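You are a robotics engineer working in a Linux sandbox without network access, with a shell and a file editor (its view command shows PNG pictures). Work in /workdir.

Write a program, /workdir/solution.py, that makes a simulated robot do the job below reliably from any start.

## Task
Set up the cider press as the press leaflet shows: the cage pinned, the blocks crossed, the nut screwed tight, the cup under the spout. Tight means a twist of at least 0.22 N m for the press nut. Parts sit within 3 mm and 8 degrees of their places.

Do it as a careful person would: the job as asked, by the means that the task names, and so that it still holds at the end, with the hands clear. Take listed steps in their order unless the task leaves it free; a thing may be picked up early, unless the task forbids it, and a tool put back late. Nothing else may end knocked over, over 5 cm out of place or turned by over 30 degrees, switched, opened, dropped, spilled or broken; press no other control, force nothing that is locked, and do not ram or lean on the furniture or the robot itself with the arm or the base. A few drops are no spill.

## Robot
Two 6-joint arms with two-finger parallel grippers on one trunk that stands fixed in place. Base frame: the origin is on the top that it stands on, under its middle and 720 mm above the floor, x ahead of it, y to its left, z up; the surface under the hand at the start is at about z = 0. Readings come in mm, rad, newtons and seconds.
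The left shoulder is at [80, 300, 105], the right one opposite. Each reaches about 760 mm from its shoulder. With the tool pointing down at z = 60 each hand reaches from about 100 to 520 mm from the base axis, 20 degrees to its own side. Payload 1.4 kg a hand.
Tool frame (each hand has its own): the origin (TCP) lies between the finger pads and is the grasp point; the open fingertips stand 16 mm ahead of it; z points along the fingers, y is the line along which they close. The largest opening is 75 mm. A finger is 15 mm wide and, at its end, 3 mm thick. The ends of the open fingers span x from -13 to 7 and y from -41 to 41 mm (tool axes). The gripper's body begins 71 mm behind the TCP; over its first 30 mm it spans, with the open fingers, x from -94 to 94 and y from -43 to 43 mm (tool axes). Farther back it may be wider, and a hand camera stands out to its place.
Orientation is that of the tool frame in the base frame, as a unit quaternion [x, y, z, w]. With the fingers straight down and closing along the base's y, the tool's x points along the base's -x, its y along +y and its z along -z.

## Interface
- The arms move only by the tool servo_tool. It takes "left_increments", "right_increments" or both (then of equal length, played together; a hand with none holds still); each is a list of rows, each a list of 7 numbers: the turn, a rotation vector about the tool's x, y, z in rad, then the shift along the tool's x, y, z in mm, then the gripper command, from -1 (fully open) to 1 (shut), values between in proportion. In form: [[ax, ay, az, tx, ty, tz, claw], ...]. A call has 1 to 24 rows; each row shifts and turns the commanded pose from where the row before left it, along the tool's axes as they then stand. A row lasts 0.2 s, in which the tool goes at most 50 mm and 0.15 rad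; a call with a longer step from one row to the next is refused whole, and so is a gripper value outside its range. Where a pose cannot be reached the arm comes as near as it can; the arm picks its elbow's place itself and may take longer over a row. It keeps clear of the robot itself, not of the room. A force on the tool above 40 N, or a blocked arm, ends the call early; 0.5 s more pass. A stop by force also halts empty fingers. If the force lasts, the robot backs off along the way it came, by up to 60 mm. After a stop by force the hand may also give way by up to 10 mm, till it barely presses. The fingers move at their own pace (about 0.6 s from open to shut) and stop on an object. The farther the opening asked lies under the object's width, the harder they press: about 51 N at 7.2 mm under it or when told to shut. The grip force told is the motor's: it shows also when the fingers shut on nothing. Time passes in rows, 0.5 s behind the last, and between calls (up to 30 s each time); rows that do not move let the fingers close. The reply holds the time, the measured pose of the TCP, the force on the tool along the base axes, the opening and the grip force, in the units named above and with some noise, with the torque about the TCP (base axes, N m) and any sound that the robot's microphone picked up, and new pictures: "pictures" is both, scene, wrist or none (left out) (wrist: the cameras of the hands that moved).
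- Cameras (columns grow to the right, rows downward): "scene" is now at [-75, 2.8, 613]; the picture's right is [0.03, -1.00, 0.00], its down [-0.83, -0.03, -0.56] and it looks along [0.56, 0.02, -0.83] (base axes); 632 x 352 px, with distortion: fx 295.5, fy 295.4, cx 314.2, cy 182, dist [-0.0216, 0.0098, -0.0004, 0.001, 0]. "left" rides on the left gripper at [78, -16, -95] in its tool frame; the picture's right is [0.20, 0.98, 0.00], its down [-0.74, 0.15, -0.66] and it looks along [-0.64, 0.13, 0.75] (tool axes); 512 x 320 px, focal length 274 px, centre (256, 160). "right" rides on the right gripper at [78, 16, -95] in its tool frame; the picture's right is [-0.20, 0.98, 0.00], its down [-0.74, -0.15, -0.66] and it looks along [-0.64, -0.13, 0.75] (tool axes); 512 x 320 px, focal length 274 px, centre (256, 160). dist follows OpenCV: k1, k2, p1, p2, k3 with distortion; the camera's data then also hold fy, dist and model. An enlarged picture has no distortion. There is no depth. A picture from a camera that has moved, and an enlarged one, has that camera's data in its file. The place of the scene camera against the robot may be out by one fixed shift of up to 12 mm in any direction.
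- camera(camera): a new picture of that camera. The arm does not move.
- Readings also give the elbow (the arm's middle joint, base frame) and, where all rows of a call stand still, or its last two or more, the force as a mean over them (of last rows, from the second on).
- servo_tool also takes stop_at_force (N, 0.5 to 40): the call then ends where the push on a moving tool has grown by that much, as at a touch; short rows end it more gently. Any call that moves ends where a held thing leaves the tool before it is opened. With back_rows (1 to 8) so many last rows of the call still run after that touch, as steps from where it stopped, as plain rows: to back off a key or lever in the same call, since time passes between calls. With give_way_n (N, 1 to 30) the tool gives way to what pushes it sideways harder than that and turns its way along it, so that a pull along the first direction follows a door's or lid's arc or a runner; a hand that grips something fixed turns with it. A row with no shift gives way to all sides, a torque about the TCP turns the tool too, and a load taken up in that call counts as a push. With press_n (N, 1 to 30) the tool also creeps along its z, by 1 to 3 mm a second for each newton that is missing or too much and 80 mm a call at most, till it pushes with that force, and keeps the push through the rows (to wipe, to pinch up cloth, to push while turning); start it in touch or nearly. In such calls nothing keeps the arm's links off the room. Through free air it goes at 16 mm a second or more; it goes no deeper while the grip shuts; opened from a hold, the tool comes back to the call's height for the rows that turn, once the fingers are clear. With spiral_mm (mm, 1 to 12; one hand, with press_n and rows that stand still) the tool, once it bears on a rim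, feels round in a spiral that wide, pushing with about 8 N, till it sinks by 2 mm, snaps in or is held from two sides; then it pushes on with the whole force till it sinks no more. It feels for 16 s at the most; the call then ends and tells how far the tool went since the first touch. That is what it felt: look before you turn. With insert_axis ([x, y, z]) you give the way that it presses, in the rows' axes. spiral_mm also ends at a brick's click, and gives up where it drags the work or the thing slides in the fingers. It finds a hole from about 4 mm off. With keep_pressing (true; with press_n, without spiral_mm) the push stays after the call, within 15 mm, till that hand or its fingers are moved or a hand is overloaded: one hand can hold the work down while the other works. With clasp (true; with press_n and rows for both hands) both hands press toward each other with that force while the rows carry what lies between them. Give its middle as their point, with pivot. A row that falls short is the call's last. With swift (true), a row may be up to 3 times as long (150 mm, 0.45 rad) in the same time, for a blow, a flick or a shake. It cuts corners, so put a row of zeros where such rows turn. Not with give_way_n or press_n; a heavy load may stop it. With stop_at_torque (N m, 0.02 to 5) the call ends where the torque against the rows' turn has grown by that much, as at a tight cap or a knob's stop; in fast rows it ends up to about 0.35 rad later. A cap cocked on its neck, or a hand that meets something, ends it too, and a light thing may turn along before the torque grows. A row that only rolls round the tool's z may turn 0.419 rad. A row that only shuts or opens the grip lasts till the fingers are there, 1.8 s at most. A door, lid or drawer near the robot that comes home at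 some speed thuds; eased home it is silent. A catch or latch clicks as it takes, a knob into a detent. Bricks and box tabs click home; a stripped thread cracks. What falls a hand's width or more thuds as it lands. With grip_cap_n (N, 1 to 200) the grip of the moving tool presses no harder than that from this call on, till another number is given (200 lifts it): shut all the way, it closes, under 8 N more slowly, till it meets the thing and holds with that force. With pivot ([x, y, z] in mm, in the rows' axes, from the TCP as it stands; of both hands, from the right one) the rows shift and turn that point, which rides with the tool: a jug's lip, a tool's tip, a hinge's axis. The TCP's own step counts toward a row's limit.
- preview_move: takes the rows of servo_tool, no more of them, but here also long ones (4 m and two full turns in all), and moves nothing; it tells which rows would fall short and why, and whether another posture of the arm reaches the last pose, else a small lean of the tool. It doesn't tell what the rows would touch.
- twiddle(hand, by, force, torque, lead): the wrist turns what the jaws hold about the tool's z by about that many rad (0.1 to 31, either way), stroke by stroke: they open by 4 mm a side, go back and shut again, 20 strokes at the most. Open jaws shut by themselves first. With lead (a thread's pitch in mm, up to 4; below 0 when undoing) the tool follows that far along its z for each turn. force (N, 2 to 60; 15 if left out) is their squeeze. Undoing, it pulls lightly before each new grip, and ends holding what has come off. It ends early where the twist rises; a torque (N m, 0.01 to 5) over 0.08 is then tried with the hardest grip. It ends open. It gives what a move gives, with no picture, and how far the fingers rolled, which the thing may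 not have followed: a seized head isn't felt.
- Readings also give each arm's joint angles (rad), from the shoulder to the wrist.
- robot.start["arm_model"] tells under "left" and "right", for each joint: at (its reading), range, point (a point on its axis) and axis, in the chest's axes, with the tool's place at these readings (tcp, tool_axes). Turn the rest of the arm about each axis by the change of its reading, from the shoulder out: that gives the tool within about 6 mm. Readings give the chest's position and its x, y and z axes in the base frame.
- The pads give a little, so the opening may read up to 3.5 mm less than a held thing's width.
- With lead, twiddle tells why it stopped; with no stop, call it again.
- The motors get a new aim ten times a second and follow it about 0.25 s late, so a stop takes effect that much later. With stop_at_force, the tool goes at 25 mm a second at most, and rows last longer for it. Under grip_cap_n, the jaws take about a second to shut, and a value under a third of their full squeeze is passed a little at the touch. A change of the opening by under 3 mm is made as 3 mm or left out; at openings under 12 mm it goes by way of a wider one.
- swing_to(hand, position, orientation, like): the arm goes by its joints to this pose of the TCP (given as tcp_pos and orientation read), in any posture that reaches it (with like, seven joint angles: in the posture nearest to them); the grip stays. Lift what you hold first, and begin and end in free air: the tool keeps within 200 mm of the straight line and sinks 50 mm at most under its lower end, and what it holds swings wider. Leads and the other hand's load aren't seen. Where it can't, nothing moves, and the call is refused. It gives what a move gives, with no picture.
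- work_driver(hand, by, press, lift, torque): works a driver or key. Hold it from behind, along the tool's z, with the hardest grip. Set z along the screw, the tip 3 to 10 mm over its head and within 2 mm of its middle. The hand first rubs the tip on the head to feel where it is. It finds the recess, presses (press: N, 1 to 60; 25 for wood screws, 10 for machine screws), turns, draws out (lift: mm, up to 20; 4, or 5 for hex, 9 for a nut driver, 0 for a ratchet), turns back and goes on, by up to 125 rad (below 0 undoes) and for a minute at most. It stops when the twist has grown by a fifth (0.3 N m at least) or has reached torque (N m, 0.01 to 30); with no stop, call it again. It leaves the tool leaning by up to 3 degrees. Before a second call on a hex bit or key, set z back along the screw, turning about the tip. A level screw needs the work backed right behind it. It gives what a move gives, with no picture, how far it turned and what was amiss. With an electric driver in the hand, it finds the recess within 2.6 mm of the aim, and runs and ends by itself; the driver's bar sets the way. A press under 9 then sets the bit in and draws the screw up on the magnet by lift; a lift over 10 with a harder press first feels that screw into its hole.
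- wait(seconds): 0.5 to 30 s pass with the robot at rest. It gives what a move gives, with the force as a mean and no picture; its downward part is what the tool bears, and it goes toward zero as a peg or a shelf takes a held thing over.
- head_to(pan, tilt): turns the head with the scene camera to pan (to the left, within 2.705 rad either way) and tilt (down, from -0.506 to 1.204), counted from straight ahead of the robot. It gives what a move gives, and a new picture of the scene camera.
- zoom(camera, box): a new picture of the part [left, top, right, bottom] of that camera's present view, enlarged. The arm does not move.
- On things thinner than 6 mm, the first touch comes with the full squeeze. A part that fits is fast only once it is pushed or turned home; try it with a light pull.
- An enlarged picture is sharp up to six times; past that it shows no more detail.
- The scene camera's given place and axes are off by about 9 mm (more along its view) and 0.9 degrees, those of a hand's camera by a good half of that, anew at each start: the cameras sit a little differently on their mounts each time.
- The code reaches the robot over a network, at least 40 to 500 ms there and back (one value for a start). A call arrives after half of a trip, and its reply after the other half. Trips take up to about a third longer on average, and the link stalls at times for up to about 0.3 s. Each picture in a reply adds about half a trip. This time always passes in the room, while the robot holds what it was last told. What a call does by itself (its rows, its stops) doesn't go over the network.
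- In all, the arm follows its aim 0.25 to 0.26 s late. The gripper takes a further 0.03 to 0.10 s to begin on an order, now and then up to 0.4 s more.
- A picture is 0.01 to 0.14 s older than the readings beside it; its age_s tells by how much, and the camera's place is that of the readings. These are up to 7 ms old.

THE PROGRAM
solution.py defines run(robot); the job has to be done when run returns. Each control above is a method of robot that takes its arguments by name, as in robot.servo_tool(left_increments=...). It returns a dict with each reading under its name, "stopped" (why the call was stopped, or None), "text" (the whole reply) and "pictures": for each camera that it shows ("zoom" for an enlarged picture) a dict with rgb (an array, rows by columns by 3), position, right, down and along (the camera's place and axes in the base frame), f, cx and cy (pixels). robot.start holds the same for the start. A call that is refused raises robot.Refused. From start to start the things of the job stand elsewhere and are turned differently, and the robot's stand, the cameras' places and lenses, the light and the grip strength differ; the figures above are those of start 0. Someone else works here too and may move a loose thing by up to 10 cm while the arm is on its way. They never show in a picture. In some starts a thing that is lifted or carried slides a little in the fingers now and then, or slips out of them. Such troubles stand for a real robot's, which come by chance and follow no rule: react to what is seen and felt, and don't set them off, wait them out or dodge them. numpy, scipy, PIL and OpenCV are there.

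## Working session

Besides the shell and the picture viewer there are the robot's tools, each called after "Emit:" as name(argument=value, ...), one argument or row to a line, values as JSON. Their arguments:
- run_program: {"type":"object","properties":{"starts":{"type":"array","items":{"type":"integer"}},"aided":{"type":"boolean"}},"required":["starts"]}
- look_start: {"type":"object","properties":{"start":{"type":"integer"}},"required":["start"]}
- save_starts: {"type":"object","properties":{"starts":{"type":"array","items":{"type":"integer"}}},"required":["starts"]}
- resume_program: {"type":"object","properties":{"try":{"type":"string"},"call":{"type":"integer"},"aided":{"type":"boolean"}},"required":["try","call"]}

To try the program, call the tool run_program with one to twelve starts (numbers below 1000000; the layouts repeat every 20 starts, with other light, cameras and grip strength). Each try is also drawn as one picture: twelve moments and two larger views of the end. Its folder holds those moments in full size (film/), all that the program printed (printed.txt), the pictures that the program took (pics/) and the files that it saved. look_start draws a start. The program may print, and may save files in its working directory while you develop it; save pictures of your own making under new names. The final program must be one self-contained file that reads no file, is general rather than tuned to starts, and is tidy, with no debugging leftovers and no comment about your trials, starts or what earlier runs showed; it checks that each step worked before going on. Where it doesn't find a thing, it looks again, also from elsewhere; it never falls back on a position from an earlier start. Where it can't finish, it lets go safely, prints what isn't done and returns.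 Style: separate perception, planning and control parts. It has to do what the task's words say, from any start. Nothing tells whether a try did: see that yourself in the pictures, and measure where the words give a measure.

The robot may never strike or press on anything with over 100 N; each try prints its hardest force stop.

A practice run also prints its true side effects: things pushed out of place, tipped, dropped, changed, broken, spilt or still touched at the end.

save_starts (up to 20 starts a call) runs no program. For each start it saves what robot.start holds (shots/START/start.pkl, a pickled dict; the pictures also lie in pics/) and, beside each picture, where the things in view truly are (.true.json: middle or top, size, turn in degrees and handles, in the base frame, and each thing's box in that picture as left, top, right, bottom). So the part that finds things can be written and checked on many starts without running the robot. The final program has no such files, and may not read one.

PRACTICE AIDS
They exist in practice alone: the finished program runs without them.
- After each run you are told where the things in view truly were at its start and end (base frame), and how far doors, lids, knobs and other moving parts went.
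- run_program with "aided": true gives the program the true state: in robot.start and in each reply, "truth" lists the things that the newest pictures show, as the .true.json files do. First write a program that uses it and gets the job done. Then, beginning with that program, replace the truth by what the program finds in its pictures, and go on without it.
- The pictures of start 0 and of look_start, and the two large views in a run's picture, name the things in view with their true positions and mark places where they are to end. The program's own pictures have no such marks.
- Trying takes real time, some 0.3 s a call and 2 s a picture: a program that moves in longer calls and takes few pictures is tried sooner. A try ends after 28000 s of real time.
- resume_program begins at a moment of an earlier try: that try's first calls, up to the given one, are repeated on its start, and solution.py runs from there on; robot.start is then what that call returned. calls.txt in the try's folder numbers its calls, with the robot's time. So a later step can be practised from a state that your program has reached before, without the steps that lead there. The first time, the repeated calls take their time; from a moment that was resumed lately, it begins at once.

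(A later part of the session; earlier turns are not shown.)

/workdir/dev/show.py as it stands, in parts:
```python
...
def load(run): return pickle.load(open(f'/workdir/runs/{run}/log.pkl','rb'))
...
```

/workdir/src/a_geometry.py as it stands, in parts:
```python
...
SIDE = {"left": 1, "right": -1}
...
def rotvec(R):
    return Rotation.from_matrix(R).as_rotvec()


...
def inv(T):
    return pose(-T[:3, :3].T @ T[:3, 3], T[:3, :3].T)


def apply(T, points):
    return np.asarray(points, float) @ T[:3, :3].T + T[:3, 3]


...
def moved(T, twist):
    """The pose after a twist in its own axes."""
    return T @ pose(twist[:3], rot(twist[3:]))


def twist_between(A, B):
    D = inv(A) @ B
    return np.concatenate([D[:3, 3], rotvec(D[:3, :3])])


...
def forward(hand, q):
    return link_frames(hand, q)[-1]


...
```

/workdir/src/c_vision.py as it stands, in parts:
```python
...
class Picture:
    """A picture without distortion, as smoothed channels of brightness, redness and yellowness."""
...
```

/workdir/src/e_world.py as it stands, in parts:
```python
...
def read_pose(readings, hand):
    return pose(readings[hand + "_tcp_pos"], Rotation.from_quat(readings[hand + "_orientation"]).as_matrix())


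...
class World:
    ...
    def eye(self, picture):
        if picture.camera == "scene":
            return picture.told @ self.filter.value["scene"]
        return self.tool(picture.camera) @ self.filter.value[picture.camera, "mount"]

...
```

```bash
cd /workdir; cat src/i_job.py dev/rec.py dev/exp8.py dev/show.py dev/replay.py dev/fake.py dev/fake1.py build.py dev/lagfit.py
```

```text
# ======================================================================================
# The job
# ======================================================================================

CUP_SQUEEZE, FULL_SQUEEZE = 18.0, 200.0
PITCH, STIR_RADIUS, FIRST_TURN = 4.0, 31.0, 1.6
FINGERTIP = np.array([1.3, 0.0, TIP])


class Job:
    def __init__(self, robot):
        self.world = World(robot.start)
        self.watcher, self.planner = Watcher(robot, self.world), Planner(self.world)
        self.arms, self.steps = Arms(robot, self.world), leaflet_steps()
        self.failed_grips = []

    # ---- getting about

    def go(self, hand, q):
        other = next(h for h in SIDE if h != hand)
        for mover, goal in ((other, PARK), (hand, q)):
            if abs(self.world.joints(mover) - goal).max() > (0.12 if goal is PARK else 0.01):
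                self.arms.travel(mover, self.planner.route(mover, goal, self.arms.load[mover]))

    def go_to(self, hand, T):
        q = inverse(hand, T)
        if joint_room(q) < 0:
            raise Trouble("a pose is out of reach")
        self.go(hand, q)

    def park(self):
        self.go("left", PARK)

    def look_from(self, hand, point, distance=330.0):
        """Brings a hand's camera to see a point and gives its picture; None if there is no such view."""
        q = self.planner.view(hand, np.array(point, float), distance)
        if q is not None:
            self.go(hand, q)
            return self.watcher.hand_picture(hand)

    # ---- finding things

    def begin(self):
        world, arms = self.world, self.arms
        for hand in SIDE:
            clear = shifted(world.read[hand], 70 * UP) @ pose(R=ry(-0.45))
            arms.follow(hand, [(clear, FAST)])
            arms.travel(hand, [(world.joints(hand) + (PARK - world.joints(hand)) * n / 12, 1.0) for n in range(1, 13)])
        self.watcher.aim_head()
        self.watcher.survey()
        for hand in SIDE:
            own = [world.centre(t) for t in world.things if t.kind in PARTS and (world.centre(t)[1] > 0) == (hand == "left")]
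            for point, distance in [(np.median(own, axis=0), 370)] * bool(own) + [(world.centre(t), 330) for t in world.of_kind(PRESS)]:
                picture = self.look_from(hand, point, distance)
                if picture:
                    self.watcher.calibrate(picture)
                    self.watcher.observe(picture, most=10)

    def look_for(self, kind):
        """Looks for things of a kind: with the head, then with the hands wherever the head does not see."""
        watcher = self.watcher
        self.park()
        watcher.survey()
        tried = []
        while kind in watcher.missing() and len(tried) < 12:
            spots = np.array([p for p in watcher.unseen if all(norm(p - other) > 90 for other in tried)])
            if not len(spots):
                return
            point = spots[(np.linalg.norm(spots[:, None] - spots, axis=-1) < 110).sum(1).argmax()]
            tried.append(point)
            picture = self.look_from("left" if point[1] > 0 else "right", point)
            if picture:
                watcher.observe(picture)
                watcher.search(picture, (point[:2] - 150, point[:2] + 150))

    def loose(self, kind):
        return [t for t in self.world.of_kind(kind) if not t.lost and all(t is not step.thing for step in self.steps)]

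    # ---- places

    def goal(self, step):
        """A part's place. The second half and the pins go by the eyes that are there."""
        world, low, high = self.world, *(s.thing for s in self.steps[:2])
        press = world.pose(world.of_kind(PRESS)[0])
        T = press @ step.place
        if step.kind is HIGH_HALF and low:
            T = pose([*world.pose(low)[:2, 3], T[2, 3]], rz(heading(world.pose(low)) + np.pi))
        elif step.kind is PIN and low and high:
            eyes = [apply(world.pose(half), [side * step.place[0, 3], 0, 56]) for half, side in ((low, 1), (high, -1))]
            T = pose([*(0.35 * eyes[0] + 0.65 * eyes[1])[:2], T[2, 3]], T[:3, :3])
        return T

    def goal_spins(self, step):
        return turns(24) if step.kind is NUT else spins(step.kind)

    def goal_site(self, step, thing):
        T = self.goal(step)
        return Site(self.planner, thing, [T @ spin for spin in self.goal_spins(step)], step.way @ T[:3, :3].T, RELEASE_ROOM,
                    -FIRST_TURN * (step.kind is NUT))

    def landmarks(self, step):
        halves = [s.thing for s in self.steps[:2] if s.thing and step.kind in HALVES + (PIN, LID)]
        return self.world.of_kind(PRESS) + halves

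    def error(self, thing, T, kind_spins):
        """How far a thing is from a pose: sideways, upward and in angle."""
        P = self.world.pose(thing)
        shift = self.world.centre(thing) - apply(T, thing.shape.centre)
        angle = min(norm(rotvec((inv(T @ spin) @ P)[:3, :3])) for spin in kind_spins) if len(kind_spins) < 3 else tilt(inv(T) @ P)
        return norm(shift[:2]), shift[2], angle

    # ---- taking and putting

    def take(self, plan):
        world, arms, hand, thing, grip = self.world, self.arms, plan.hand, plan.thing, plan.grip
        world.turn_frame(thing, plan.spin)

        def target():
            return world.pose(thing) @ grip.tool

        planned = target()
        arms.set_gap(hand, grip.opening(PICK_ROOM))
        self.go_to(hand, hover_pose(hand, planned))
        shown = thing in self.watcher.look(hand, [thing])
        if not thing.lost and norm((target() - planned)[:3, 3]) < 12:
            arms.glide(hand, [near_pose(target())])
            shown |= thing in self.watcher.look(hand, [thing])
        if thing.lost or not shown or norm((target() - planned)[:3, 3]) > 12:
            thing.lost |= not shown
            raise Trouble(f"the {thing.kind.name} is not where it was")
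        arms.settle(hand, near_pose(target()), 2.0, 1)
        if arms.glide(hand, [target()], SLOW, stop_at_force=TOUCH) and arms.miss(hand, target()) > 3:
            raise Trouble(f"the fingers met something on their way to the {thing.kind.name}")
        arms.settle(hand, target(), 1.2, 1)
        lift = self.planner.lift(thing)
        arms.grasp(hand, thing, grip, CUP_SQUEEZE if thing.kind is CUP else FULL_SQUEEZE)
        if arms.glide(hand, [shifted(world.tool(hand), lift[0])], 8):
            raise Trouble(f"the {thing.kind.name} does not come free")
        self.watcher.look(hand, [thing])

    def lower(self, thing, goal, site, landmarks):
        """Carries a held thing along a site's way, looking and correcting, until it is down."""
        world, arms, hand = self.world, self.arms, thing.hand
        cost, index = site.best(hand, Grip(inv(world.filter.value[thing]), arms.width[hand]))
        if index is None:
            raise Trouble(f"the {thing.kind.name} cannot be put down as it is held")
        spin = inv(goal()) @ site.poses[index]

        def target(shift):
            return shifted(goal() @ spin, shift) @ inv(world.filter.value[thing])

        self.go_to(hand, target(site.way[0]))
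        self.watcher.look(hand, landmarks + [thing])
        arms.settle(hand, target(site.way[0]), 2.5, 1)
        for shift in site.way[1:]:
            if arms.glide(hand, [target(shift)], SLOW, stop_at_force=TOUCH):
                raise Trouble(f"the {thing.kind.name} met something on its way")
            for _ in range(3):
                self.watcher.look(hand, landmarks + [thing])
                miss = arms.miss(hand, target(shift))
                arms.settle(hand, target(shift), 0.7)
                if miss < 1.6:
                    break
        arms.glide(hand, [target(-1.0 * UP)], SLOW, stop_at_force=TOUCH)
        self.watcher.look(hand, landmarks + [thing])

    def let_go(self, thing, landmarks):
        hand, arms = thing.hand, self.arms
        arms.release(hand)
        T = self.world.tool(hand)
        arms.glide(hand, [near_pose(T), hover_pose(hand, T)], 9)
        return thing in self.watcher.look(hand, landmarks + [thing])

    def put_aside(self, thing, spot):
        site = self.planner.spot_site(thing, spot, RELEASE_ROOM)
        self.lower(thing, lambda: spot, site, [])
        self.let_go(thing, [])

    def fetch(self, step):
        """Takes a part for a step, in a grip that suits its place."""
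        for _ in range(3):
            if not self.loose(step.kind):
                self.look_for(step.kind)
            plans = [self.planner.transfer(t, self.goal_site(step, t), self.failed_grips) for t in self.loose(step.kind)]
            plan = min(filter(None, plans), key=lambda p: p.cost, default=None)
            if not plan:
                raise Trouble(f"no {step.kind.name} is found within reach")
            self.take(plan)
            if plan.spot is None:
                return plan.thing
            self.put_aside(plan.thing, plan.spot)
        raise Trouble(f"no grip on the {step.kind.name} suits its place")

    def do(self, step):
        thing = self.fetch(step)
        self.lower(thing, lambda: self.goal(step), self.goal_site(step, thing), self.landmarks(step))
        if step.kind is NUT:
            return self.screw(step, thing)
        self.let_go(thing, self.landmarks(step))
        self.watcher.zoom_on(self.world.centre(thing), thing.shape.radius + 30, self.landmarks(step) + [thing])
        step.thing = thing

    def recover(self):
        world, arms = self.world, self.arms
        for hand in SIDE:
            if abs(world.joints(hand) - PARK).max() > 0.12:
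                if arms.load[hand]:
                    arms.release(hand)
                elif world.gap[hand] < 60:
                    arms.move_fingers(hand, world.gap[hand] + 10)
                arms.travel(hand, [(raised(hand, world.joints(hand), 50), 0.3)])
        self.park()
        self.watcher.survey()

    def run(self):
        self.begin()
        for step in self.steps:
            for _ in range(2):
                try:
                    self.do(step)
                    break
                except Trouble as trouble:
                    print(f"With {step.name}: {trouble}.")
                    self.recover()
        self.park()


def run(robot):
    Job(robot).run()
# ---- practice add-on: watchdog + recorder
import signal, pickle, time, traceback
LOG = []; EVENTS = []; STATE = {'calls': 0, 'job': None}
class Recorder:
    def __init__(self, robot):
        self.robot, self.start, self.Refused = robot, robot.start, robot.Refused
        LOG.append(('start', {}, self.strip(robot.start)))
    def strip(self, r):
        e = {k: v for k, v in r.items() if k not in ('pictures', 'text')}
        e['pictures'] = {c: {k: v for k, v in p.items() if k != 'rgb'} for c, p in r.get('pictures', {}).items()}
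        if r.get('stopped') or any(w in r.get('text', '') for w in ('sound', 'heard')): e['text'] = r.get('text')
        return e
    def __getattr__(self, name):
        def call(**kw):
            STATE['calls'] += 1
            try: r = getattr(self.robot, name)(**kw)
            except self.Refused as e:
                LOG.append((name, kw, {'refused': str(e)})); raise
            LOG.append((name, kw, self.strip(r))); return r
        return call
def note(tag, **data):
    job = STATE['job']; w = job.world
    EVENTS.append(dict(tag=tag, call=STATE['calls'], things=[(t.kind.name, w.pose(t), t.hand, t.lost) for t in w.things],
                       tools={h: w.tool(h) for h in SIDE}, doubt={h: w.doubt(h) for h in SIDE}, **data))
def traced(cls, name):
    inner = getattr(cls, name)
    def outer(self, *a, **k):
        t = time.process_time(); label = ' '.join(str(getattr(x, 'name', None) or getattr(getattr(x, 'kind', None), 'name', '')) for x in a).strip()
        note('>' + name, label=label)
        try: return inner(self, *a, **k)
        except Trouble as e: note('!' + name, label=str(e)); raise
        finally: note('<' + name, label=label, cpu=time.process_time() - t)
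    setattr(cls, name, outer)
def recorded(robot, main, limit=9000):
    def boom(*a): raise RuntimeError('watchdog')
    signal.signal(signal.SIGALRM, boom); signal.alarm(limit)
    for name in ('begin', 'take', 'lower', 'let_go', 'do', 'recover', 'look_for', 'screw'):
        if hasattr(Job, name): traced(Job, name)
    traced(Watcher, 'observe'); traced(Watcher, 'survey')
    try:
        STATE['job'] = job = Job(Recorder(robot)); main(job)
    except Exception: print(traceback.format_exc()[-700:])
    signal.alarm(0)
    pickle.dump((LOG, EVENTS), open('log.pkl', 'wb'))
def start_id(robot):
    return {295.5: 0, 276.4: 1, 238.8: 2, 282.9: 3, 229.6: 4, 272.0: 5, 234.1: 6, 251.2: 7, 238.6: 8, 248.5: 9, 271.7: 10, 229.5: 11, 240.0: 12, 230.0: 13, 253.5: 14, 244.6: 15, 296.8: 16, 221.0: 17, 282.1: 18, 275.8: 19}.get(round(robot.start['pictures']['scene']['f'], 1), -1)
def run(robot):
    recorded(robot, lambda job: job.run())
MODE = {'turn': True, 'turns': 3}
def stir_path(job, hand, R, centre, a0, a1, z0, z1):
    n = max(2, int(abs(a1 - a0) / 0.2))
    return [pose(np.array([centre[0] + STIR_RADIUS * math.cos(a), centre[1] + STIR_RADIUS * math.sin(a), z]) - R @ FINGERTIP, R)
            for a, z in zip(np.linspace(a0, a1, n + 1), np.linspace(z0, z1, n + 1))]
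def screw(self, step, nut):
    world, arms, hand = self.world, self.arms, nut.hand
    press = world.of_kind(PRESS)[0]
    def snap(): 
        self.watcher.hand_picture(hand); self.watcher.scene_picture(apply(world.pose(press), [0, 0, 200]), 50); note('snap')
    arms.glide(hand, [shifted(world.tool(hand), -3 * UP)], 2, stop_at_force=15); snap()
    if MODE['turn']:
        for part in range(2):
            axis = pose(apply(world.pose(press), [0, 0, 200])); T = world.tool(hand)
            arms.glide(hand, [axis @ pose([0, 0, PITCH * a / 2 / np.pi], rz(a)) @ inv(axis) @ T for a in np.linspace(0, -FIRST_TURN / 2, 6)[1:]], 25); snap()
    self.let_go(nut, [press]); snap()
    centre = apply(world.pose(press), [0, 0, 200]); z = world.pose(nut)[2, 3] + 10; a = heading(world.pose(nut)) + np.pi / 2
    R = tool_pose([0, 0, 0], math.atan2(centre[1] - 300 * SIDE[hand], centre[0] - 60), 0.45 if hand == 'right' else 0.7)[:3, :3]
    arms.move_fingers(hand, 0)
    first = stir_path(self, hand, R, centre, a, a - 1, z, z)[0]
    self.go_to(hand, shifted(first, 28 * UP)); self.watcher.look(hand, [press]); first = stir_path(self, hand, R, apply(world.pose(press), [0, 0, 200]), a, a - 1, z, z)[0]
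    arms.settle(hand, shifted(first, 28 * UP), 1.5); arms.glide(hand, [first], SLOW, stop_at_force=TOUCH)
    centre = apply(world.pose(press), [0, 0, 200])
    for k in range(2 * MODE['turns']):
        z1 = max(z - PITCH / 2, MODE.get('floor', 0))
        stopped = arms.glide(hand, stir_path(self, hand, R, centre, a, a - np.pi, z, z1)[1:], 8 if k < MODE.get('free', 99) else 5, **({} if k < MODE.get('free', 99) else {'stop_at_force': 16}))
        a, z = a - np.pi, z1; snap()
        if stopped: break
    arms.glide(hand, [shifted(world.tool(hand), 30 * UP)]); snap()
Job.screw = screw
def main(job):
    sid = start_id(job.watcher.robot); S = job.steps
    job.begin()
    todo = {4: [12], 6: [12, 13], 7: [0, 1, 2, 3], 11: [0, 1, 2, 3], 13: list(range(4, 13)), 10: [4, 5, 6, 7, 13]}[sid]
    if sid == 6: MODE['turn'] = False
    if sid == 13: MODE.update(turns=8, free=6, floor=195)
    for i in todo:
        for _ in range(2):
            try: job.do(S[i]); break
            except Trouble as trouble:
                print(i, trouble); job.recover()
    job.park(); job.watcher.table_picture()
def run(robot):
    recorded(robot, main, 3000)
"""show.py RUN [from to]: lists the calls and events of a recorded try"""
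import sys; sys.path.insert(0,'/workdir/dev')
from common import *
load_src('z', globals())
from dims import KINDS as TK
np.set_printoptions(precision=1, suppress=True, linewidth=170)
TRUE={'low-eyed cage half':LOW_HALF,'high-eyed cage half':HIGH_HALF,'locking pin':PIN,'half-moon lid':LID,'pressing block':BLOCK,'thrust plate':PLATE,'thrust washer':WASHER,'tasting cup':CUP,'press nut':NUT,'cider press':PRESS}
CENTRE={k.name:np.array(TK[n][1],float) for n,k in TRUE.items() if n in TK}
def load(run): return pickle.load(open(f'/workdir/runs/{run}/log.pkl','rb'))
def line(i,c):
    name,kw,r=c; s='%3d %-6s'%(i,name[:6])
    for h in SIDE:
        if h+'_increments' in kw and 'refused' not in r:
            R=np.array(kw[h+'_increments']); s+=' t%.0f %s n%d d%.1f -> %s F%s gap %.1f'%(r['clock'],h[0],len(R),norm(R[:,3:6].sum(0)),np.array(r[h+'_tcp_pos']),np.array(r[h+'_ft_force']).round(0),r[h+'_finger_gap'])
    s+=' '.join(' %s=%s'%(k,v) for k,v in kw.items() if 'incr' not in k and k!='box')
    if r.get('stopped'): s+=' STOP '+r['stopped'][:110]
    if 'refused' in r: s+=' REFUSED '+r['refused']
    if r.get('text'): s+=' '.join(l for l in r['text'].split('\n') if 'sound' in l or 'heard' in l)
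    return s
if __name__=='__main__':
    LOG,EV=load(sys.argv[1]); a,b=(int(v) for v in sys.argv[2:4]) if len(sys.argv)>3 else (0,-1)
    for i,c in enumerate(LOG):
        if a<=i<=b: print(line(i,c))
        for e in EV:
            if e['call']==i and (e['tag'][0]=='!' or e['tag'][0]=='>' and e['tag'] not in('>observe','>let_go','>survey')) and (b<0 or a<=i<=b): print('   ',i,e['tag'],e.get('label',''),end='' if b<0 else '\n')
"""Replays a recorded try offline: Replay(run) is a robot that gives the recorded replies."""
import sys; sys.path.insert(0,'/workdir/dev')
from common import *
import cv2
class Ended(Exception): pass
def pic_files(run):
    LOG,EV=pickle.load(open(f'/workdir/runs/{run}/log.pkl','rb')); files=sorted(glob.glob(f'/workdir/runs/{run}/pics/*.png'),key=lambda f:int(os.path.basename(f).split('_')[0])); out={}; k=0
    for i,(n,kw,r) in enumerate(LOG):
        P=r.get('pictures',{})
        for f in files[k:k+len(P)]:
            c=os.path.basename(f)[:-4].split('_')[1]; assert c in P,(i,f); out[i,c]=f
        k+=len(P)
    return LOG,EV,out
class Replay:
    class Refused(Exception): pass
    def __init__(s,run,upto=10**9):
        s.LOG,s.EV,s.files=pic_files(run); s.i=0; s.upto=upto; s.start=s.reply(0)
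    def reply(s,i):
        r=dict(s.LOG[i][2]); r['pictures']={c:{**p,'rgb':cv2.imread(s.files[i,c])[:,:,::-1].copy()} for c,p in r.get('pictures',{}).items()}; r.setdefault('text',''); return r
    def __getattr__(s,name):
        def call(**kw):
            if s.i+1>=min(len(s.LOG),s.upto+1) or s.LOG[s.i+1][0]!=name: raise Ended((s.i,name))
            s.i+=1
            if 'refused' in s.LOG[s.i][2]: raise s.Refused(s.LOG[s.i][2]['refused'])
            return s.reply(s.i)
        return call
if __name__=='__main__':
    # replay.py RUN cols scale calls...: montage with the estimate (after that picture) drawn in
    load_src('z',globals()); import numpy as np
    run=sys.argv[1]; R=Replay(run); cols=int(sys.argv[2]); sc=float(sys.argv[3]); BY={k.name:k for k in KINDS}; ims=[]
    W=World(R.start)
    for i in map(int,sys.argv[4:]):
        r=R.reply(i); c,d=list(r['pictures'].items())[0]; P=Picture(d,'scene' if c=='zoom' else c)
        e=[e for e in R.EV if e['call']==i and e['tag']=='<observe' and 'eye' in e]
        im=cv2.resize(P.rgb[:,:,::-1],None,fx=sc,fy=sc,interpolation=cv2.INTER_CUBIC); im=np.clip((im/255.)**0.7*270,0,255).astype('u1')
        if e:
            th=[(BY[n].shape,T) for n,T,h,l in e[0]['things'] if not l]
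            for sh,T in th:
                s=Samples(sh,T,P,e[0]['eye'],[(o.solids.at(X),-0.3) for o,X in th if X is not T],most=250)
                for p in s.pixels: cv2.circle(im,tuple(np.round((p+0.5)*sc*4-2).astype(int)),3,(0,255,0),-1,cv2.LINE_AA,2)
        cv2.putText(im,str(i),(3,16),0,0.6,(0,255,255),2); ims.append(im)
    H=max(i.shape[0] for i in ims);Wd=max(i.shape[1] for i in ims)
    ims=[cv2.copyMakeBorder(i,0,H-i.shape[0],0,Wd-i.shape[1],0) for i in ims]
    while len(ims)%cols: ims.append(np.zeros_like(ims[0]))
    cv2.imwrite('/workdir/tmp/m.png',np.vstack([np.hstack(ims[i:i+cols]) for i in range(0,len(ims),cols)]))
import sys; sys.path.insert(0,'/workdir/dev')
from common import *
load_src('z', globals())
np.set_printoptions(precision=2, suppress=True, linewidth=170)
BY={k.name:k for k in KINDS}
class Refused(Exception): pass
class Fake:
    Refused=Refused
    def __init__(s,sid):
        s.start=pickle.load(open(f'/workdir/shots/{sid}/start.pkl','rb')); s.T={h:read_pose(s.start,h) for h in SIDE}; s.gap={h:75. for h in SIDE}; s.clock=0; s.width=0; s.calls=0; s.pics=0; s.least=99
    def servo_tool(s,left_increments=None,right_increments=None,**kw):
        for h,rows in (('left',left_increments),('right',right_increments)):
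            if not rows: continue
            assert 1<=len(rows)<=24,len(rows)
            for r in rows:
                assert norm(r[:3])<=0.15 and norm(r[3:6])<=50,r
                s.T[h]=moved(s.T[h],np.array(r[3:6]+r[:3])); q=inverse(h,s.T[h]); assert joint_room(q)>-0.01,(h,q)
                s.gap[h]=max(37.5*(1-r[6]),s.width if r[6]==1 else 0)
            s.clock+=0.2*len(rows)
        s.clock+=0.55; s.calls+=1; out={'stopped':None,'clock':s.clock}
        for h in SIDE: out.update({h+'_tcp_pos':s.T[h][:3,3],h+'_orientation':Rotation.from_matrix(s.T[h][:3,:3]).as_quat(),h+'_finger_gap':s.gap[h],h+'_joint angles':np.insert(inverse(h,s.T[h]),2,0)})
        return out
def setup(sid):
    R=Fake(sid); J=Job(R); W=J.world; V=J.watcher
    def survey():
        if W.things: return
        for n,T in pickle.load(open(f'/workdir/tmp/lay{sid}.pkl','rb')): W.add(BY[n],T)
        for t in W.things:
            if t.kind in PARTS:
                pts=apply(W.pose(t),t.shape.skin); W.filter.value[t]=shifted(W.pose(t),-UP*(pts[:,2]-W.ground(pts).clip(max=17 if t.kind is PLATE else 10)).min())
        V.unseen=V.unseen[:0]
    def pic(*a): R.pics+=1; return True
    def observe(p,focus=(),most=0): W.filter.cov*=0.3; return list(focus)
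    V.survey=survey; V.aim_head=V.hand_picture=V.scene_picture=V.table_picture=pic; V.calibrate=lambda p:0; V.observe=observe
    g=J.arms.grasp
    def grasp(hand,thing,grip,cap): R.width=grip.width; g(hand,thing,grip,cap)
    J.arms.grasp=grasp; u=J.arms.unload
    def unload(hand): R.width=0; u(hand)
    J.arms.unload=unload
    return R,J
if __name__=='__main__':
    note=lambda *a,**k:0
    exec(open('/workdir/dev/exp8.py').read().split('def main')[0])
    for sid in map(int,sys.argv[1:]):
        R,J=setup(sid); t=time.time(); J.run(); print(sid,'clock %.0f calls %d pics %d cpu %.0f'%(R.clock,R.calls,R.pics,time.time()-t))
from fake import *
import fake
fake.note=lambda *a,**k:0
exec(open('/workdir/dev/exp8.py').read().split('def main')[0],fake.__dict__)
R,J=setup(int(sys.argv[1])); W=J.world; r0=J.planner.route
def lim(hand,q,load):
    F=link_frames(hand,q); P={'grip':gripper_solids(hand,round(W.gap[hand])).at(F[-1]),'arm':Solids.joined([l.at(f) for l,f in zip(LINKS[1:],F[1:])])}
    if load: P['load']=load.shape.solids.at(F[-1]@W.filter.value[load])
    O=[(t.kind.name[:4],W.solids(t)) for t in W.things if not t.hand]+[('room',ROOM)]
    return '%.0f %s-%s'%min((p.gap_to(o),n,m) for n,p in P.items() for m,o in O)
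def route(hand,goal,load=None):
    try: return r0(hand,goal,load)
    except Trouble:
        for nm,q in (('start',W.joints(hand)),('goal',goal)): print(nm,q,[lim(hand,raised(hand,q,a),load) for a in (0,15,30,45,60,100,150)])
        raise
J.planner.route=route; J.run()
"""build.py [addon.py ...]: joins src/*.py (and, for practice, add-ons) into solution.py"""
import glob, sys
text = "".join(open(f).read() for f in sorted(glob.glob("/workdir/src/*.py")))
for f in sys.argv[1:]:
    text += "\n\n" + open(f).read()
compile(text, "solution.py", "exec")
open("/workdir/solution.py", "w").write(text)
print(len(text.splitlines()), "lines")
from show import *
np.set_printoptions(precision=1, suppress=True, linewidth=200)
def series(run,h):
    LOG,EV=load(run); s=LOG[0][2]; cmd=read_pose(s,h); out=[]; mount=inv(cmd)@Picture({**s['pictures'][h],'rgb':np.zeros((4,4,3),'u1')},h).told
    for i,(n,kw,r) in enumerate(LOG[1:],1):
        if 'refused' in r: continue
        if h+'_increments' in kw:
            qs=[inverse(h,cmd)]
            for row in kw[h+'_increments']: cmd=moved(cmd,np.array(row[3:6]+row[:3])); qs.append(inverse(h,cmd))
            if r.get('stopped'): break
            out.append(dict(i=i,kind='move',cmd=cmd,qs=qs,read=read_pose(r,h),t=r['clock'],F=r[h+'_ft_force'],M=r[h+'_wrist_torque'],slow='stop_at_force' in kw))
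        elif n=='camera' and kw['camera']==h:
            out.append(dict(i=i,kind='cam',cmd=cmd,qs=[inverse(h,cmd)],read=Picture({**r['pictures'][h],'rgb':np.zeros((4,4,3),'u1')},h).told@inv(mount),t=r.get('clock',0),F=[0]*3,M=[0]*3,slow=False))
    return out
if __name__=='__main__':
    h=sys.argv[2]; prev=None
    for e in series(sys.argv[1],h):
        q=inverse(h,e['read'])
        if int(sys.argv[3])<=e['i']<=int(sys.argv[4]):
            print('%3d %-4s n%2d'%(e['i'],e['kind'],len(e['qs'])-1),'dcmd',(1000*(e['qs'][-1]-e['qs'][0])).round(0).astype(int),'lag',(1000*(e['qs'][-1]-q)).round(0).astype(int),'mm',(e['cmd']-e['read'])[:3,3],'moved',norm((e['read']-prev)[:3,3]).__round__(1))
        prev=e['read']
```

```bash
cd /workdir/dev; python3 lagfit.py 008_start7 right 0 400 | head -90
```

```text
Traceback (most recent call last):
  File "/workdir/dev/lagfit.py", line 20, in <module>
    print('%3d %-4s n%2d'%(e['i'],e['kind'],len(e['qs'])-1),'dcmd',(1000*(e['qs'][-1]-e['qs'][0])).round(0).astype(int),'lag',(1000*(e['qs'][-1]-q)).round(0).astype(int),'mm',(e['cmd']-e['read'])[:3,3],'moved',norm((e['read']-prev)[:3,3]).__round__(1))
                                                                                                                                                                                                                        ~~~~~~~~~^~~~~
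TypeError: unsupported operand type(s) for -: 'float' and 'NoneType'
```

```bash
cd /workdir/dev; cat common.py; python3 show.py 008_start7 | head -30; ls ../runs/008_start7 | head; python3 - <<'E'
import pickle
LOG,EV=pickle.load(open('/workdir/runs/008_start7/log.pkl','rb'))
for n,kw,r in LOG:
    if n=='camera':
        print({k:v for k,v in r.items() if k!='truth'}); break
E
```

```text
import sys, pickle, time, json, glob, os
_src = os.path.join(os.path.dirname(os.path.abspath(__file__)), '..', 'src')
def load_src(upto='z', g=None):
    for f in sorted(glob.glob(_src + '/*.py')):
        if os.path.basename(f)[0] <= upto: exec(compile(open(f).read(), f, 'exec'), g)
def tour(run):
    import cv2
    log = pickle.load(open(f'/workdir/runs/{run}/log.pkl', 'rb')); out = {}; last = None; prev = None
    for e in log:
        if 'right_tcp_pos' in e and 'left_tcp_pos' in e: prev = last; last = e
        if 'pic' in e:
            d = dict(e['pic']); d['rgb'] = cv2.imread(f"/workdir/runs/{run}/im_{e['name']}.png")[:, :, ::-1].copy()
            d['cam'] = e['cam']; d['r'] = last; d['prev'] = prev; out[e['name']] = d
    return out
    0 >begin     16 >do the low-eyed cage half    16 >take     25 >lower low-eyed half    56 >do the high-eyed cage half    56 >take     65 >lower high-eyed half    73 >take     84 >lower high-eyed half    109 >do a locking pin    109 >take     118 >lower pin    134 >do a locking pin    134 >take     143 >lower pincalls.txt
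film
film.png
log.pkl
pics
printed.txt
solution.py
{'stopped': None, 'taken': '', 'pictures': {'left': {'position': array([246.9, -37.3, 263.7]), 'right': array([-0.9585,  0.2848,  0.0158]), 'down': array([0.2479, 0.8043, 0.54  ]), 'along': array([ 0.141 ,  0.5215, -0.8416]), 'f': 274.1, 'cx': 256.0, 'cy': 160.0, 'age_s': 0.031}}}
```

```bash
cd /workdir/dev; python3 - <<'E'
import pickle,collections
for run in ('008_start7','008_start13'):
    LOG,EV=pickle.load(open(f'/workdir/runs/{run}/log.pkl','rb'))
    c=collections.Counter((n,tuple(sorted(r))) for n,kw,r in LOG)
    for k,v in c.items(): print(v,k)
E
python3 lagfit.py 008_start7 right 2 400 | head -70
```

```text
1 ('start', ('arm_model', 'chest axes', 'chest position', 'clock', 'head pan, tilt', 'left_elbow', 'left_finger_gap', 'left_ft_force', 'left_grip_force', 'left_joint angles', 'left_orientation', 'left_tcp_pos', 'left_wrist_torque', 'pictures', 'right_elbow', 'right_finger_gap', 'right_ft_force', 'right_grip_force', 'right_joint angles', 'right_orientation', 'right_tcp_pos', 'right_wrist_torque', 'stopped', 'truth'))
38 ('servo_tool', ('chest axes', 'chest position', 'clock', 'head pan, tilt', "left joints allow a turn about the tool's z of", 'left_elbow', 'left_finger_gap', 'left_ft_force', 'left_grip_force', 'left_joint angles', 'left_orientation', 'left_tcp_pos', 'left_wrist_torque', 'pictures', 'right_elbow', 'right_finger_gap', 'right_ft_force', 'right_grip_force', 'right_joint angles', 'right_orientation', 'right_tcp_pos', 'right_wrist_torque', 'stopped', 'truth'))
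50 ('servo_tool', ('chest axes', 'chest position', 'clock', 'head pan, tilt', 'left_elbow', 'left_finger_gap', 'left_ft_force', 'left_grip_force', 'left_joint angles', 'left_orientation', 'left_tcp_pos', 'left_wrist_torque', 'pictures', "right joints allow a turn about the tool's z of", 'right_elbow', 'right_finger_gap', 'right_ft_force', 'right_grip_force', 'right_joint angles', 'right_orientation', 'right_tcp_pos', 'right_wrist_torque', 'stopped', 'truth'))
1 ('head_to', ('chest axes', 'chest position', 'clock', 'head pan, tilt', 'left_elbow', 'left_finger_gap', 'left_ft_force', 'left_grip_force', 'left_joint angles', 'left_orientation', 'left_tcp_pos', 'left_wrist_torque', 'pictures', 'right_elbow', 'right_finger_gap', 'right_ft_force', 'right_grip_force', 'right_joint angles', 'right_orientation', 'right_tcp_pos', 'right_wrist_torque', 'stopped', 'truth'))
2 ('zoom', ('0.99 times; it has an f, cx and cy of its own', 'pictures', 'stopped', 'truth'))
4 ('zoom', ('2.81 times; it has an f, cx and cy of its own', 'pictures', 'stopped', 'truth'))
6 ('zoom', ('2.82 times; it has an f, cx and cy of its own', 'pictures', 'stopped', 'truth'))
2 ('zoom', ('2.83 times; it has an f, cx and cy of its own', 'pictures', 'stopped', 'truth'))
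47 ('camera', ('pictures', 'stopped', 'taken', 'truth'))
4 ('servo_tool', ('chest axes', 'chest position', 'clock', 'head pan, tilt', "left joints allow a turn about the tool's z of", 'left_elbow', 'left_finger_gap', 'left_ft_force', 'left_grip_force', 'left_joint angles', 'left_mean force', 'left_orientation', 'left_tcp_pos', 'left_wrist_torque', 'pictures', 'right_elbow', 'right_finger_gap', 'right_ft_force', 'right_grip_force', 'right_joint angles', 'right_mean force', 'right_orientation', 'right_tcp_pos', 'right_wrist_torque', 'stopped', 'truth'))
1 ('zoom', ('3.30 times; it has an f, cx and cy of its own', 'pictures', 'stopped', 'truth'))
6 ('servo_tool', ('chest axes', 'chest position', 'clock', 'head pan, tilt', 'left_elbow', 'left_finger_gap', 'left_ft_force', 'left_grip_force', 'left_joint angles', 'left_mean force', 'left_orientation', 'left_tcp_pos', 'left_wrist_torque', 'pictures', "right joints allow a turn about the tool's z of", 'right_elbow', 'right_finger_gap', 'right_ft_force', 'right_grip_force', 'right_joint angles', 'right_mean force', 'right_orientation', 'right_tcp_pos', 'right_wrist_torque', 'stopped', 'truth'))
1 ('zoom', ('3.21 times; it has an f, cx and cy of its own', 'pictures', 'stopped', 'truth'))
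1 ('zoom', ('5.96 times; it has an f, cx and cy of its own', 'pictures', 'stopped', 'truth'))
1 ('zoom', ('5.91 times; it has an f, cx and cy of its own', 'pictures', 'stopped', 'truth'))
1 ('start', ('arm_model', 'chest axes', 'chest position', 'clock', 'head pan, tilt', 'left_elbow', 'left_finger_gap', 'left_ft_force', 'left_grip_force', 'left_joint angles', 'left_orientation', 'left_tcp_pos', 'left_wrist_torque', 'pictures', 'right_elbow', 'right_finger_gap', 'right_ft_force', 'right_grip_force', 'right_joint angles', 'right_orientation', 'right_tcp_pos', 'right_wrist_torque', 'stopped', 'truth'))
5 ('servo_tool', ('chest axes', 'chest position', 'clock', 'head pan, tilt', "left joints allow a turn about the tool's z of", 'left_elbow', 'left_finger_gap', 'left_ft_force', 'left_grip_force', 'left_joint angles', 'left_orientation', 'left_tcp_pos', 'left_wrist_torque', 'pictures', 'right_elbow', 'right_finger_gap', 'right_ft_force', 'right_grip_force', 'right_joint angles', 'right_orientation', 'right_tcp_pos', 'right_wrist_torque', 'stopped', 'truth'))
166 ('servo_tool', ('chest axes', 'chest position', 'clock', 'head pan, tilt', 'left_elbow', 'left_finger_gap', 'left_ft_force', 'left_grip_force', 'left_joint angles', 'left_orientation', 'left_tcp_pos', 'left_wrist_torque', 'pictures', "right joints allow a turn about the tool's z of", 'right_elbow', 'right_finger_gap', 'right_ft_force', 'right_grip_force', 'right_joint angles', 'right_orientation', 'right_tcp_pos', 'right_wrist_torque', 'stopped', 'truth'))
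1 ('head_to', ('chest axes', 'chest position', 'clock', 'head pan, tilt', 'left_elbow', 'left_finger_gap', 'left_ft_force', 'left_grip_force', 'left_joint angles', 'left_orientation', 'left_tcp_pos', 'left_wrist_torque', 'pictures', 'right_elbow', 'right_finger_gap', 'right_ft_force', 'right_grip_force', 'right_joint angles', 'right_orientation', 'right_tcp_pos', 'right_wrist_torque', 'stopped', 'truth'))
4 ('zoom', ('0.99 times; it has an f, cx and cy of its own', 'pictures', 'stopped', 'truth'))
4 ('zoom', ('3.07 times; it has an f, cx and cy of its own', 'pictures', 'stopped', 'truth'))
12 ('zoom', ('3.08 times; it has an f, cx and cy of its own', 'pictures', 'stopped', 'truth'))
4 ('zoom', ('3.06 times; it has an f, cx and cy of its own', 'pictures', 'stopped', 'truth'))
4 ('zoom', ('3.09 times; it has an f, cx and cy of its own', 'pictures', 'stopped', 'truth'))
95 ('camera', ('pictures', 'stopped', 'taken', 'truth'))
18 ('servo_tool', ('chest axes', 'chest position', 'clock', 'head pan, tilt', 'left_elbow', 'left_finger_gap', 'left_ft_force', 'left_grip_force', 'left_joint angles', 'left_mean force', 'left_orientation', 'left_tcp_pos', 'left_wrist_torque', 'pictures', "right joints allow a turn about the tool's z of", 'right_elbow', 'right_finger_gap', 'right_ft_force', 'right_grip_force', 'right_joint angles', 'right_mean force', 'right_orientation', 'right_tcp_pos', 'right_wrist_torque', 'stopped', 'truth'))
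1 ('zoom', ('4.60 times; it has an f, cx and cy of its own', 'pictures', 'stopped', 'truth'))
1 ('zoom', ('4.34 times; it has an f, cx and cy of its own', 'pictures', 'stopped', 'truth'))
2 ('zoom', ('5.85 times; it has an f, cx and cy of its own', 'pictures', 'stopped', 'truth'))
1 ('zoom', ('5.81 times; it has an f, cx and cy of its own', 'pictures', 'stopped', 'truth'))
1 ('zoom', ('5.48 times; it has an f, cx and cy of its own', 'pictures', 'stopped', 'truth'))
1 ('zoom', ('5.18 times; it has an f, cx and cy of its own', 'pictures', 'stopped', 'truth'))
21 ('zoom', ('5.95 times; it has an f, cx and cy of its own', 'pictures', 'stopped', 'truth'))Traceback (most recent call last):
  File "/workdir/dev/lagfit.py", line 20, in <module>
    print('%3d %-4s n%2d'%(e['i'],e['kind'],len(e['qs'])-1),'dcmd',(1000*(e['qs'][-1]-e['qs'][0])).round(0).astype(int),'lag',(1000*(e['qs'][-1]-q)).round(0).astype(int),'mm',(e['cmd']-e['read'])[:3,3],'moved',norm((e['read']-prev)[:3,3]).__round__(1))
                                                                                                                                                                                                                        ~~~~~~~~~^~~~~
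TypeError: unsupported operand type(s) for -: 'float' and 'NoneType'
```

```bash
cd /workdir/dev; cat > camoff.py <<'E'
from show import *
from scipy.optimize import least_squares
np.set_printoptions(precision=2, suppress=True, linewidth=200)
def told(p): return Picture({**p,'rgb':np.zeros((4,4,3),'u1')},'x').told
for run in ('008_start7','008_start13','008_start11','008_start10'):
  LOG,EV=load(run)
  for h in SIDE:
    last=LOG[0][2]; P=[(read_pose(last,h),told(last['pictures'][h]),forward(h,np.delete(last[h+'_joint angles'],2)))]
    for n,kw,r in LOG[1:]:
        if h+'_tcp_pos' in r: last=r
        if n=='camera' and kw['camera']==h: P.append((read_pose(last,h),told(r['pictures'][h]),forward(h,np.delete(last[h+'_joint angles'],2))))
    if len(P)<8: continue
    M0=inv(P[0][0])@P[0][1]
    for use in ('M','BM','tM'):
        def res(x):
            B=moved(np.eye(4),x[6:]*(use=='BM')+x[6:]*[1,1,1,0,0,0]*(use=='tM')); M=moved(M0,x[:6])
            return np.array([twist_between(R,inv(B)@C@inv(M))*[1,1,1,200,200,200] for R,C,F in P]).ravel()
        s=least_squares(res,np.zeros(12),loss='soft_l1',f_scale=0.2); E=res(s.x).reshape(-1,6)
        print(run,h,use,len(P),'med',np.median(abs(E),0),'B',s.x[6:]*[1,1,1,1e3,1e3,1e3],'M',moved(M0,s.x[:6])[:3,3],'start',E[0])
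E
python3 camoff.py
```

```text
008_start7 left M 22 med [0.25 0.16 0.22 0.16 0.1  0.09] B [0. 0. 0. 0. 0. 0.] M [ 77.76 -15.43 -94.86] start [-0.29  0.01 -0.15  0.16 -0.08 -0.18]
008_start7 left BM 22 med [0.18 0.14 0.16 0.14 0.1  0.09] B [ 0.46  0.6  -0.66 -0.08 -0.75  0.34] M [ 77.74 -16.11 -95.38] start [-0.04 -0.02 -0.07  0.11 -0.07 -0.17]
008_start7 left tM 22 med [0.16 0.14 0.16 0.16 0.1  0.09] B [ 0.31  0.65 -0.35  0.    0.    0.  ] M [ 77.81 -16.08 -95.25] start [-0.02 -0.   -0.11  0.16 -0.08 -0.18]
008_start7 right M 27 med [0.13 0.29 0.14 0.13 0.13 0.11] B [0. 0. 0. 0. 0. 0.] M [ 77.23  16.13 -94.43] start [-0.32 -0.09 -0.48  0.13  0.2   0.1 ]
008_start7 right BM 27 med [0.1  0.19 0.12 0.13 0.13 0.12] B [ 0.83  0.25 -0.04  0.09 -0.07  0.56] M [ 77.96  15.98 -94.87] start [ 0.06 -0.2  -0.09  0.08  0.21  0.12]
008_start7 right tM 27 med [0.09 0.17 0.1  0.13 0.13 0.11] B [ 0.84  0.29 -0.32  0.    0.    0.  ] M [ 77.76  16.03 -95.09] start [-0.01 -0.28 -0.12  0.13  0.2   0.1 ]
008_start13 right M 94 med [0.88 0.6  0.28 0.15 0.26 0.1 ] B [0. 0. 0. 0. 0. 0.] M [ 77.62  15.68 -95.11] start [ 0.77 -1.07  0.21  0.19 -0.42  0.16]
008_start13 right BM 94 med [0.13 0.11 0.15 0.13 0.14 0.13] B [ 0.09 -1.03 -0.2   0.94 -1.   -0.6 ] M [ 77.91  16.14 -94.83] start [ 0.27 -0.12 -0.14  0.26 -0.24  0.14]
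008_start13 right tM 94 med [0.12 0.12 0.15 0.15 0.26 0.1 ] B [-0.19 -1.34 -0.14  0.    0.    0.  ] M [ 77.91  16.11 -94.89] start [ 0.29 -0.15 -0.15  0.19 -0.42  0.16]
008_start11 left M 37 med [0.22 0.3  0.09 0.15 0.14 0.12] B [0. 0. 0. 0. 0. 0.] M [ 78.48 -16.62 -95.2 ] start [ 0.38  0.79  0.35 -0.21  0.11  0.17]
008_start11 left BM 37 med [0.09 0.15 0.12 0.11 0.15 0.12] B [-1.15  0.06  0.07 -0.26  0.98 -0.1 ] M [ 77.87 -16.08 -95.  ] start [ 0.03  0.15 -0.22 -0.14  0.01  0.09]
008_start11 left tM 37 med [0.09 0.13 0.1  0.15 0.14 0.12] B [-1.    0.09 -0.2   0.    0.    0.  ] M [ 77.81 -16.05 -95.03] start [ 0.05  0.13 -0.04 -0.21  0.11  0.17]
008_start11 right M 11 med [0.44 0.19 0.27 0.11 0.2  0.1 ] B [0. 0. 0. 0. 0. 0.] M [ 77.87  17.32 -94.62] start [ 0.22 -0.18 -0.05 -0.04 -0.2   0.12]
008_start11 right BM 11 med [0.04 0.1  0.13 0.09 0.17 0.07] B [-0.66  1.16 -0.68 -0.28  0.82 -0.51] M [ 77.46  16.26 -95.4 ] start [ 0.02 -0.15 -0.17 -0.09 -0.23  0.12]
008_start11 right tM 11 med [0.07 0.16 0.12 0.11 0.2  0.1 ] B [-0.57  1.12 -0.74  0.    0.    0.  ] M [ 77.49  16.24 -95.31] start [ 0.04 -0.21 -0.12 -0.04 -0.2   0.12]
008_start10 left M 17 med [0.45 0.13 0.16 0.16 0.13 0.08] B [0. 0. 0. 0. 0. 0.] M [ 78.19 -16.77 -94.72] start [-1.7   1.2  -0.53 -0.07 -0.34  0.23]
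008_start10 left BM 17 med [0.11 0.09 0.18 0.13 0.08 0.08] B [ 0.96  0.51 -0.23 -0.09 -0.62 -0.11] M [ 77.85 -16.17 -94.85] start [-0.41  0.09 -0.37 -0.03 -0.16  0.23]
008_start10 left tM 17 med [0.11 0.06 0.14 0.16 0.13 0.08] B [ 0.91  0.48 -0.12  0.    0.    0.  ] M [ 77.82 -16.15 -94.92] start [-0.42  0.1  -0.44 -0.07 -0.34  0.23]
008_start10 right M 36 med [0.41 0.46 0.11 0.14 0.14 0.11] B [0. 0. 0. 0. 0. 0.] M [ 77.24  15.62 -94.57] start [-0.72  0.24 -0.3   0.22  0.   -0.09]
008_start10 right BM 36 med [0.15 0.09 0.09 0.13 0.13 0.14] B [ 1.26 -0.6  -0.42 -0.29 -1.09  0.04] M [ 77.79  16.2  -94.87] start [-0.2   0.18  0.08  0.21  0.07 -0.11]
008_start10 right tM 36 med [0.15 0.09 0.09 0.14 0.14 0.11] B [ 1.17 -0.57 -0.05  0.    0.    0.  ] M [ 77.89  16.25 -94.81] start [-0.21  0.18 -0.07  0.22  0.   -0.09]
```

```bash
cd /workdir/dev; cat > camoff2.py <<'E'
from show import *
np.set_printoptions(precision=2, suppress=True, linewidth=200)
def told(p): return Picture({**p,'rgb':np.zeros((4,4,3),'u1')},'x').told
for run in ('008_start7','008_start13','008_start11','008_start10','008_start4','008_start6'):
  LOG,EV=load(run)
  for h in SIDE:
    last=LOG[0][2]; P=[]
    for n,kw,r in LOG[1:]:
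        if h+'_tcp_pos' in r: last=r
        if n=='camera' and kw['camera']==h: P.append((read_pose(last,h),told(r['pictures'][h]),forward(h,np.delete(last[h+'_joint angles'],2))))
    if len(P)<5: continue
    m=np.array([77.8,-16.1*SIDE[h],-95.0])
    a=np.array([(R-F)[:3,3] for R,C,F in P]); b=np.array([C[:3,3]-apply(F,m) for R,C,F in P])
    ra=np.array([rotvec(R[:3,:3]@F[:3,:3].T) for R,C,F in P])*1e3;  rb=np.array([rotvec(F[:3,:3].T@C[:3,:3]) for R,C,F in P])
    print(run,h,len(P),'read-FK',np.median(a,0),a.std(0),np.median(ra,0),'cam-FK',np.median(b,0),b.std(0),np.median(rb,0).round(4).tolist(), LOG[0][2]['chest position'])
E
python3 camoff2.py; python3 - <<'E'
import pickle
s=pickle.load(open('/workdir/shots/7/start.pkl','rb'))
print(s['arm_model']['left'])
E
```

```text
008_start7 left 21 read-FK [-0.   -0.03 -0.14] [0.28 0.22 0.34] [ 0.4  -0.05  0.37] cam-FK [ 0.17  0.68 -0.27] [0.25 0.17 0.37] [-0.6, -0.4878, 1.303] [0.0, 0.1, 105.1]
008_start7 right 26 read-FK [ 0.01 -0.01 -0.18] [0.2  0.2  0.32] [-0.23  0.51 -0.07] cam-FK [ 0.83  0.33 -0.36] [0.3  0.28 0.27] [-0.5147, -0.6315, 1.6895] [0.0, 0.1, 105.1]
008_start13 right 93 read-FK [ 0.03 -0.   -0.03] [0.21 0.22 0.23] [ 0.05 -0.32 -0.01] cam-FK [-0.25 -1.33 -0.33] [0.25 0.24 0.23] [-0.5152, -0.6327, 1.6913] [0.0, 0.1, 105.1]
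008_start11 left 36 read-FK [ 0.08 -0.08 -0.14] [0.24 0.22 0.27] [-0.38 -0.08 -0.45] cam-FK [-0.97  0.11 -0.27] [0.34 0.23 0.29] [-0.5991, -0.4881, 1.3028] [0.2, 0.1, 104.8]
008_start11 right 10 read-FK [-0.02  0.14 -0.02] [0.15 0.4  0.27] [-0.52 -0.06  0.09] cam-FK [-0.61  1.31 -0.2 ] [0.19 0.27 0.28] [-0.5141, -0.6308, 1.6898] [0.2, 0.1, 104.8]
008_start10 left 16 read-FK [0.   0.02 0.17] [0.19 0.22 0.23] [-0.05 -0.95 -0.47] cam-FK [ 0.81  0.57 -0.12] [0.18 0.17 0.3 ] [-0.5987, -0.4871, 1.3034] [0.1, -0.2, 104.9]
008_start10 right 35 read-FK [ 0.03  0.02 -0.02] [0.17 0.21 0.25] [ 0.11 -0.31  0.44] cam-FK [ 1.14 -0.45 -0.25] [0.22 0.2  0.19] [-0.5159, -0.6335, 1.6898] [0.1, -0.2, 104.9]
008_start4 right 23 read-FK [-0.02  0.03  0.07] [0.25 0.24 0.34] [ 0.23  0.03 -0.28] cam-FK [-0.86  0.48 -0.31] [0.33 0.21 0.25] [-0.5154, -0.6334, 1.688] [0.1, 0.0, 104.9]
008_start6 right 27 read-FK [ 0.   -0.01 -0.14] [0.22 0.16 0.28] [0.14 0.23 0.2 ] cam-FK [ 0.62  0.89 -0.38] [0.36 0.34 0.25] [-0.5155, -0.6311, 1.6892] [0.0, -0.0, 104.9]
{'at': [0.00716, 0.44558, 0.00017, 1.34722, 1.36624, 1.56207, 0.00576], 'range': [[-2.58309, 3.01942], [-1.53589, 2.05949], [0.0, 0.0], [0.03491, 3.05433], [-1.53589, 1.53589], [0.03491, 3.10669], [-2.05949, 2.05949]], 'point': [[60.0, 300.0, -40.9], [80.0, 299.8, 0.0], [80.0, 299.8, 0.0], [193.8, 299.0, 238.3], [445.9, 297.2, 242.9], [484.2, 297.0, 168.2], [444.1, 297.0, 133.6]], 'axis': [[0.0, 0.0, -1.0], [0.0071, 1.0, 0.0], [0.0, 0.0, 0.0], [0.0071, 1.0, 0.0], [0.0071, 1.0, 0.0], [0.9998, -0.0071, -0.0173], [0.0174, 0.0086, 0.9998]], 'slides': [False, False, False, False, False, False, False], 'tcp': [397.8, 295.9, 3.4], 'tool_axes': [[-0.9999, 0.0013, 0.0173], [0.0012, 1.0, -0.0086], [-0.0174, -0.0086, -0.9998]]}
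```

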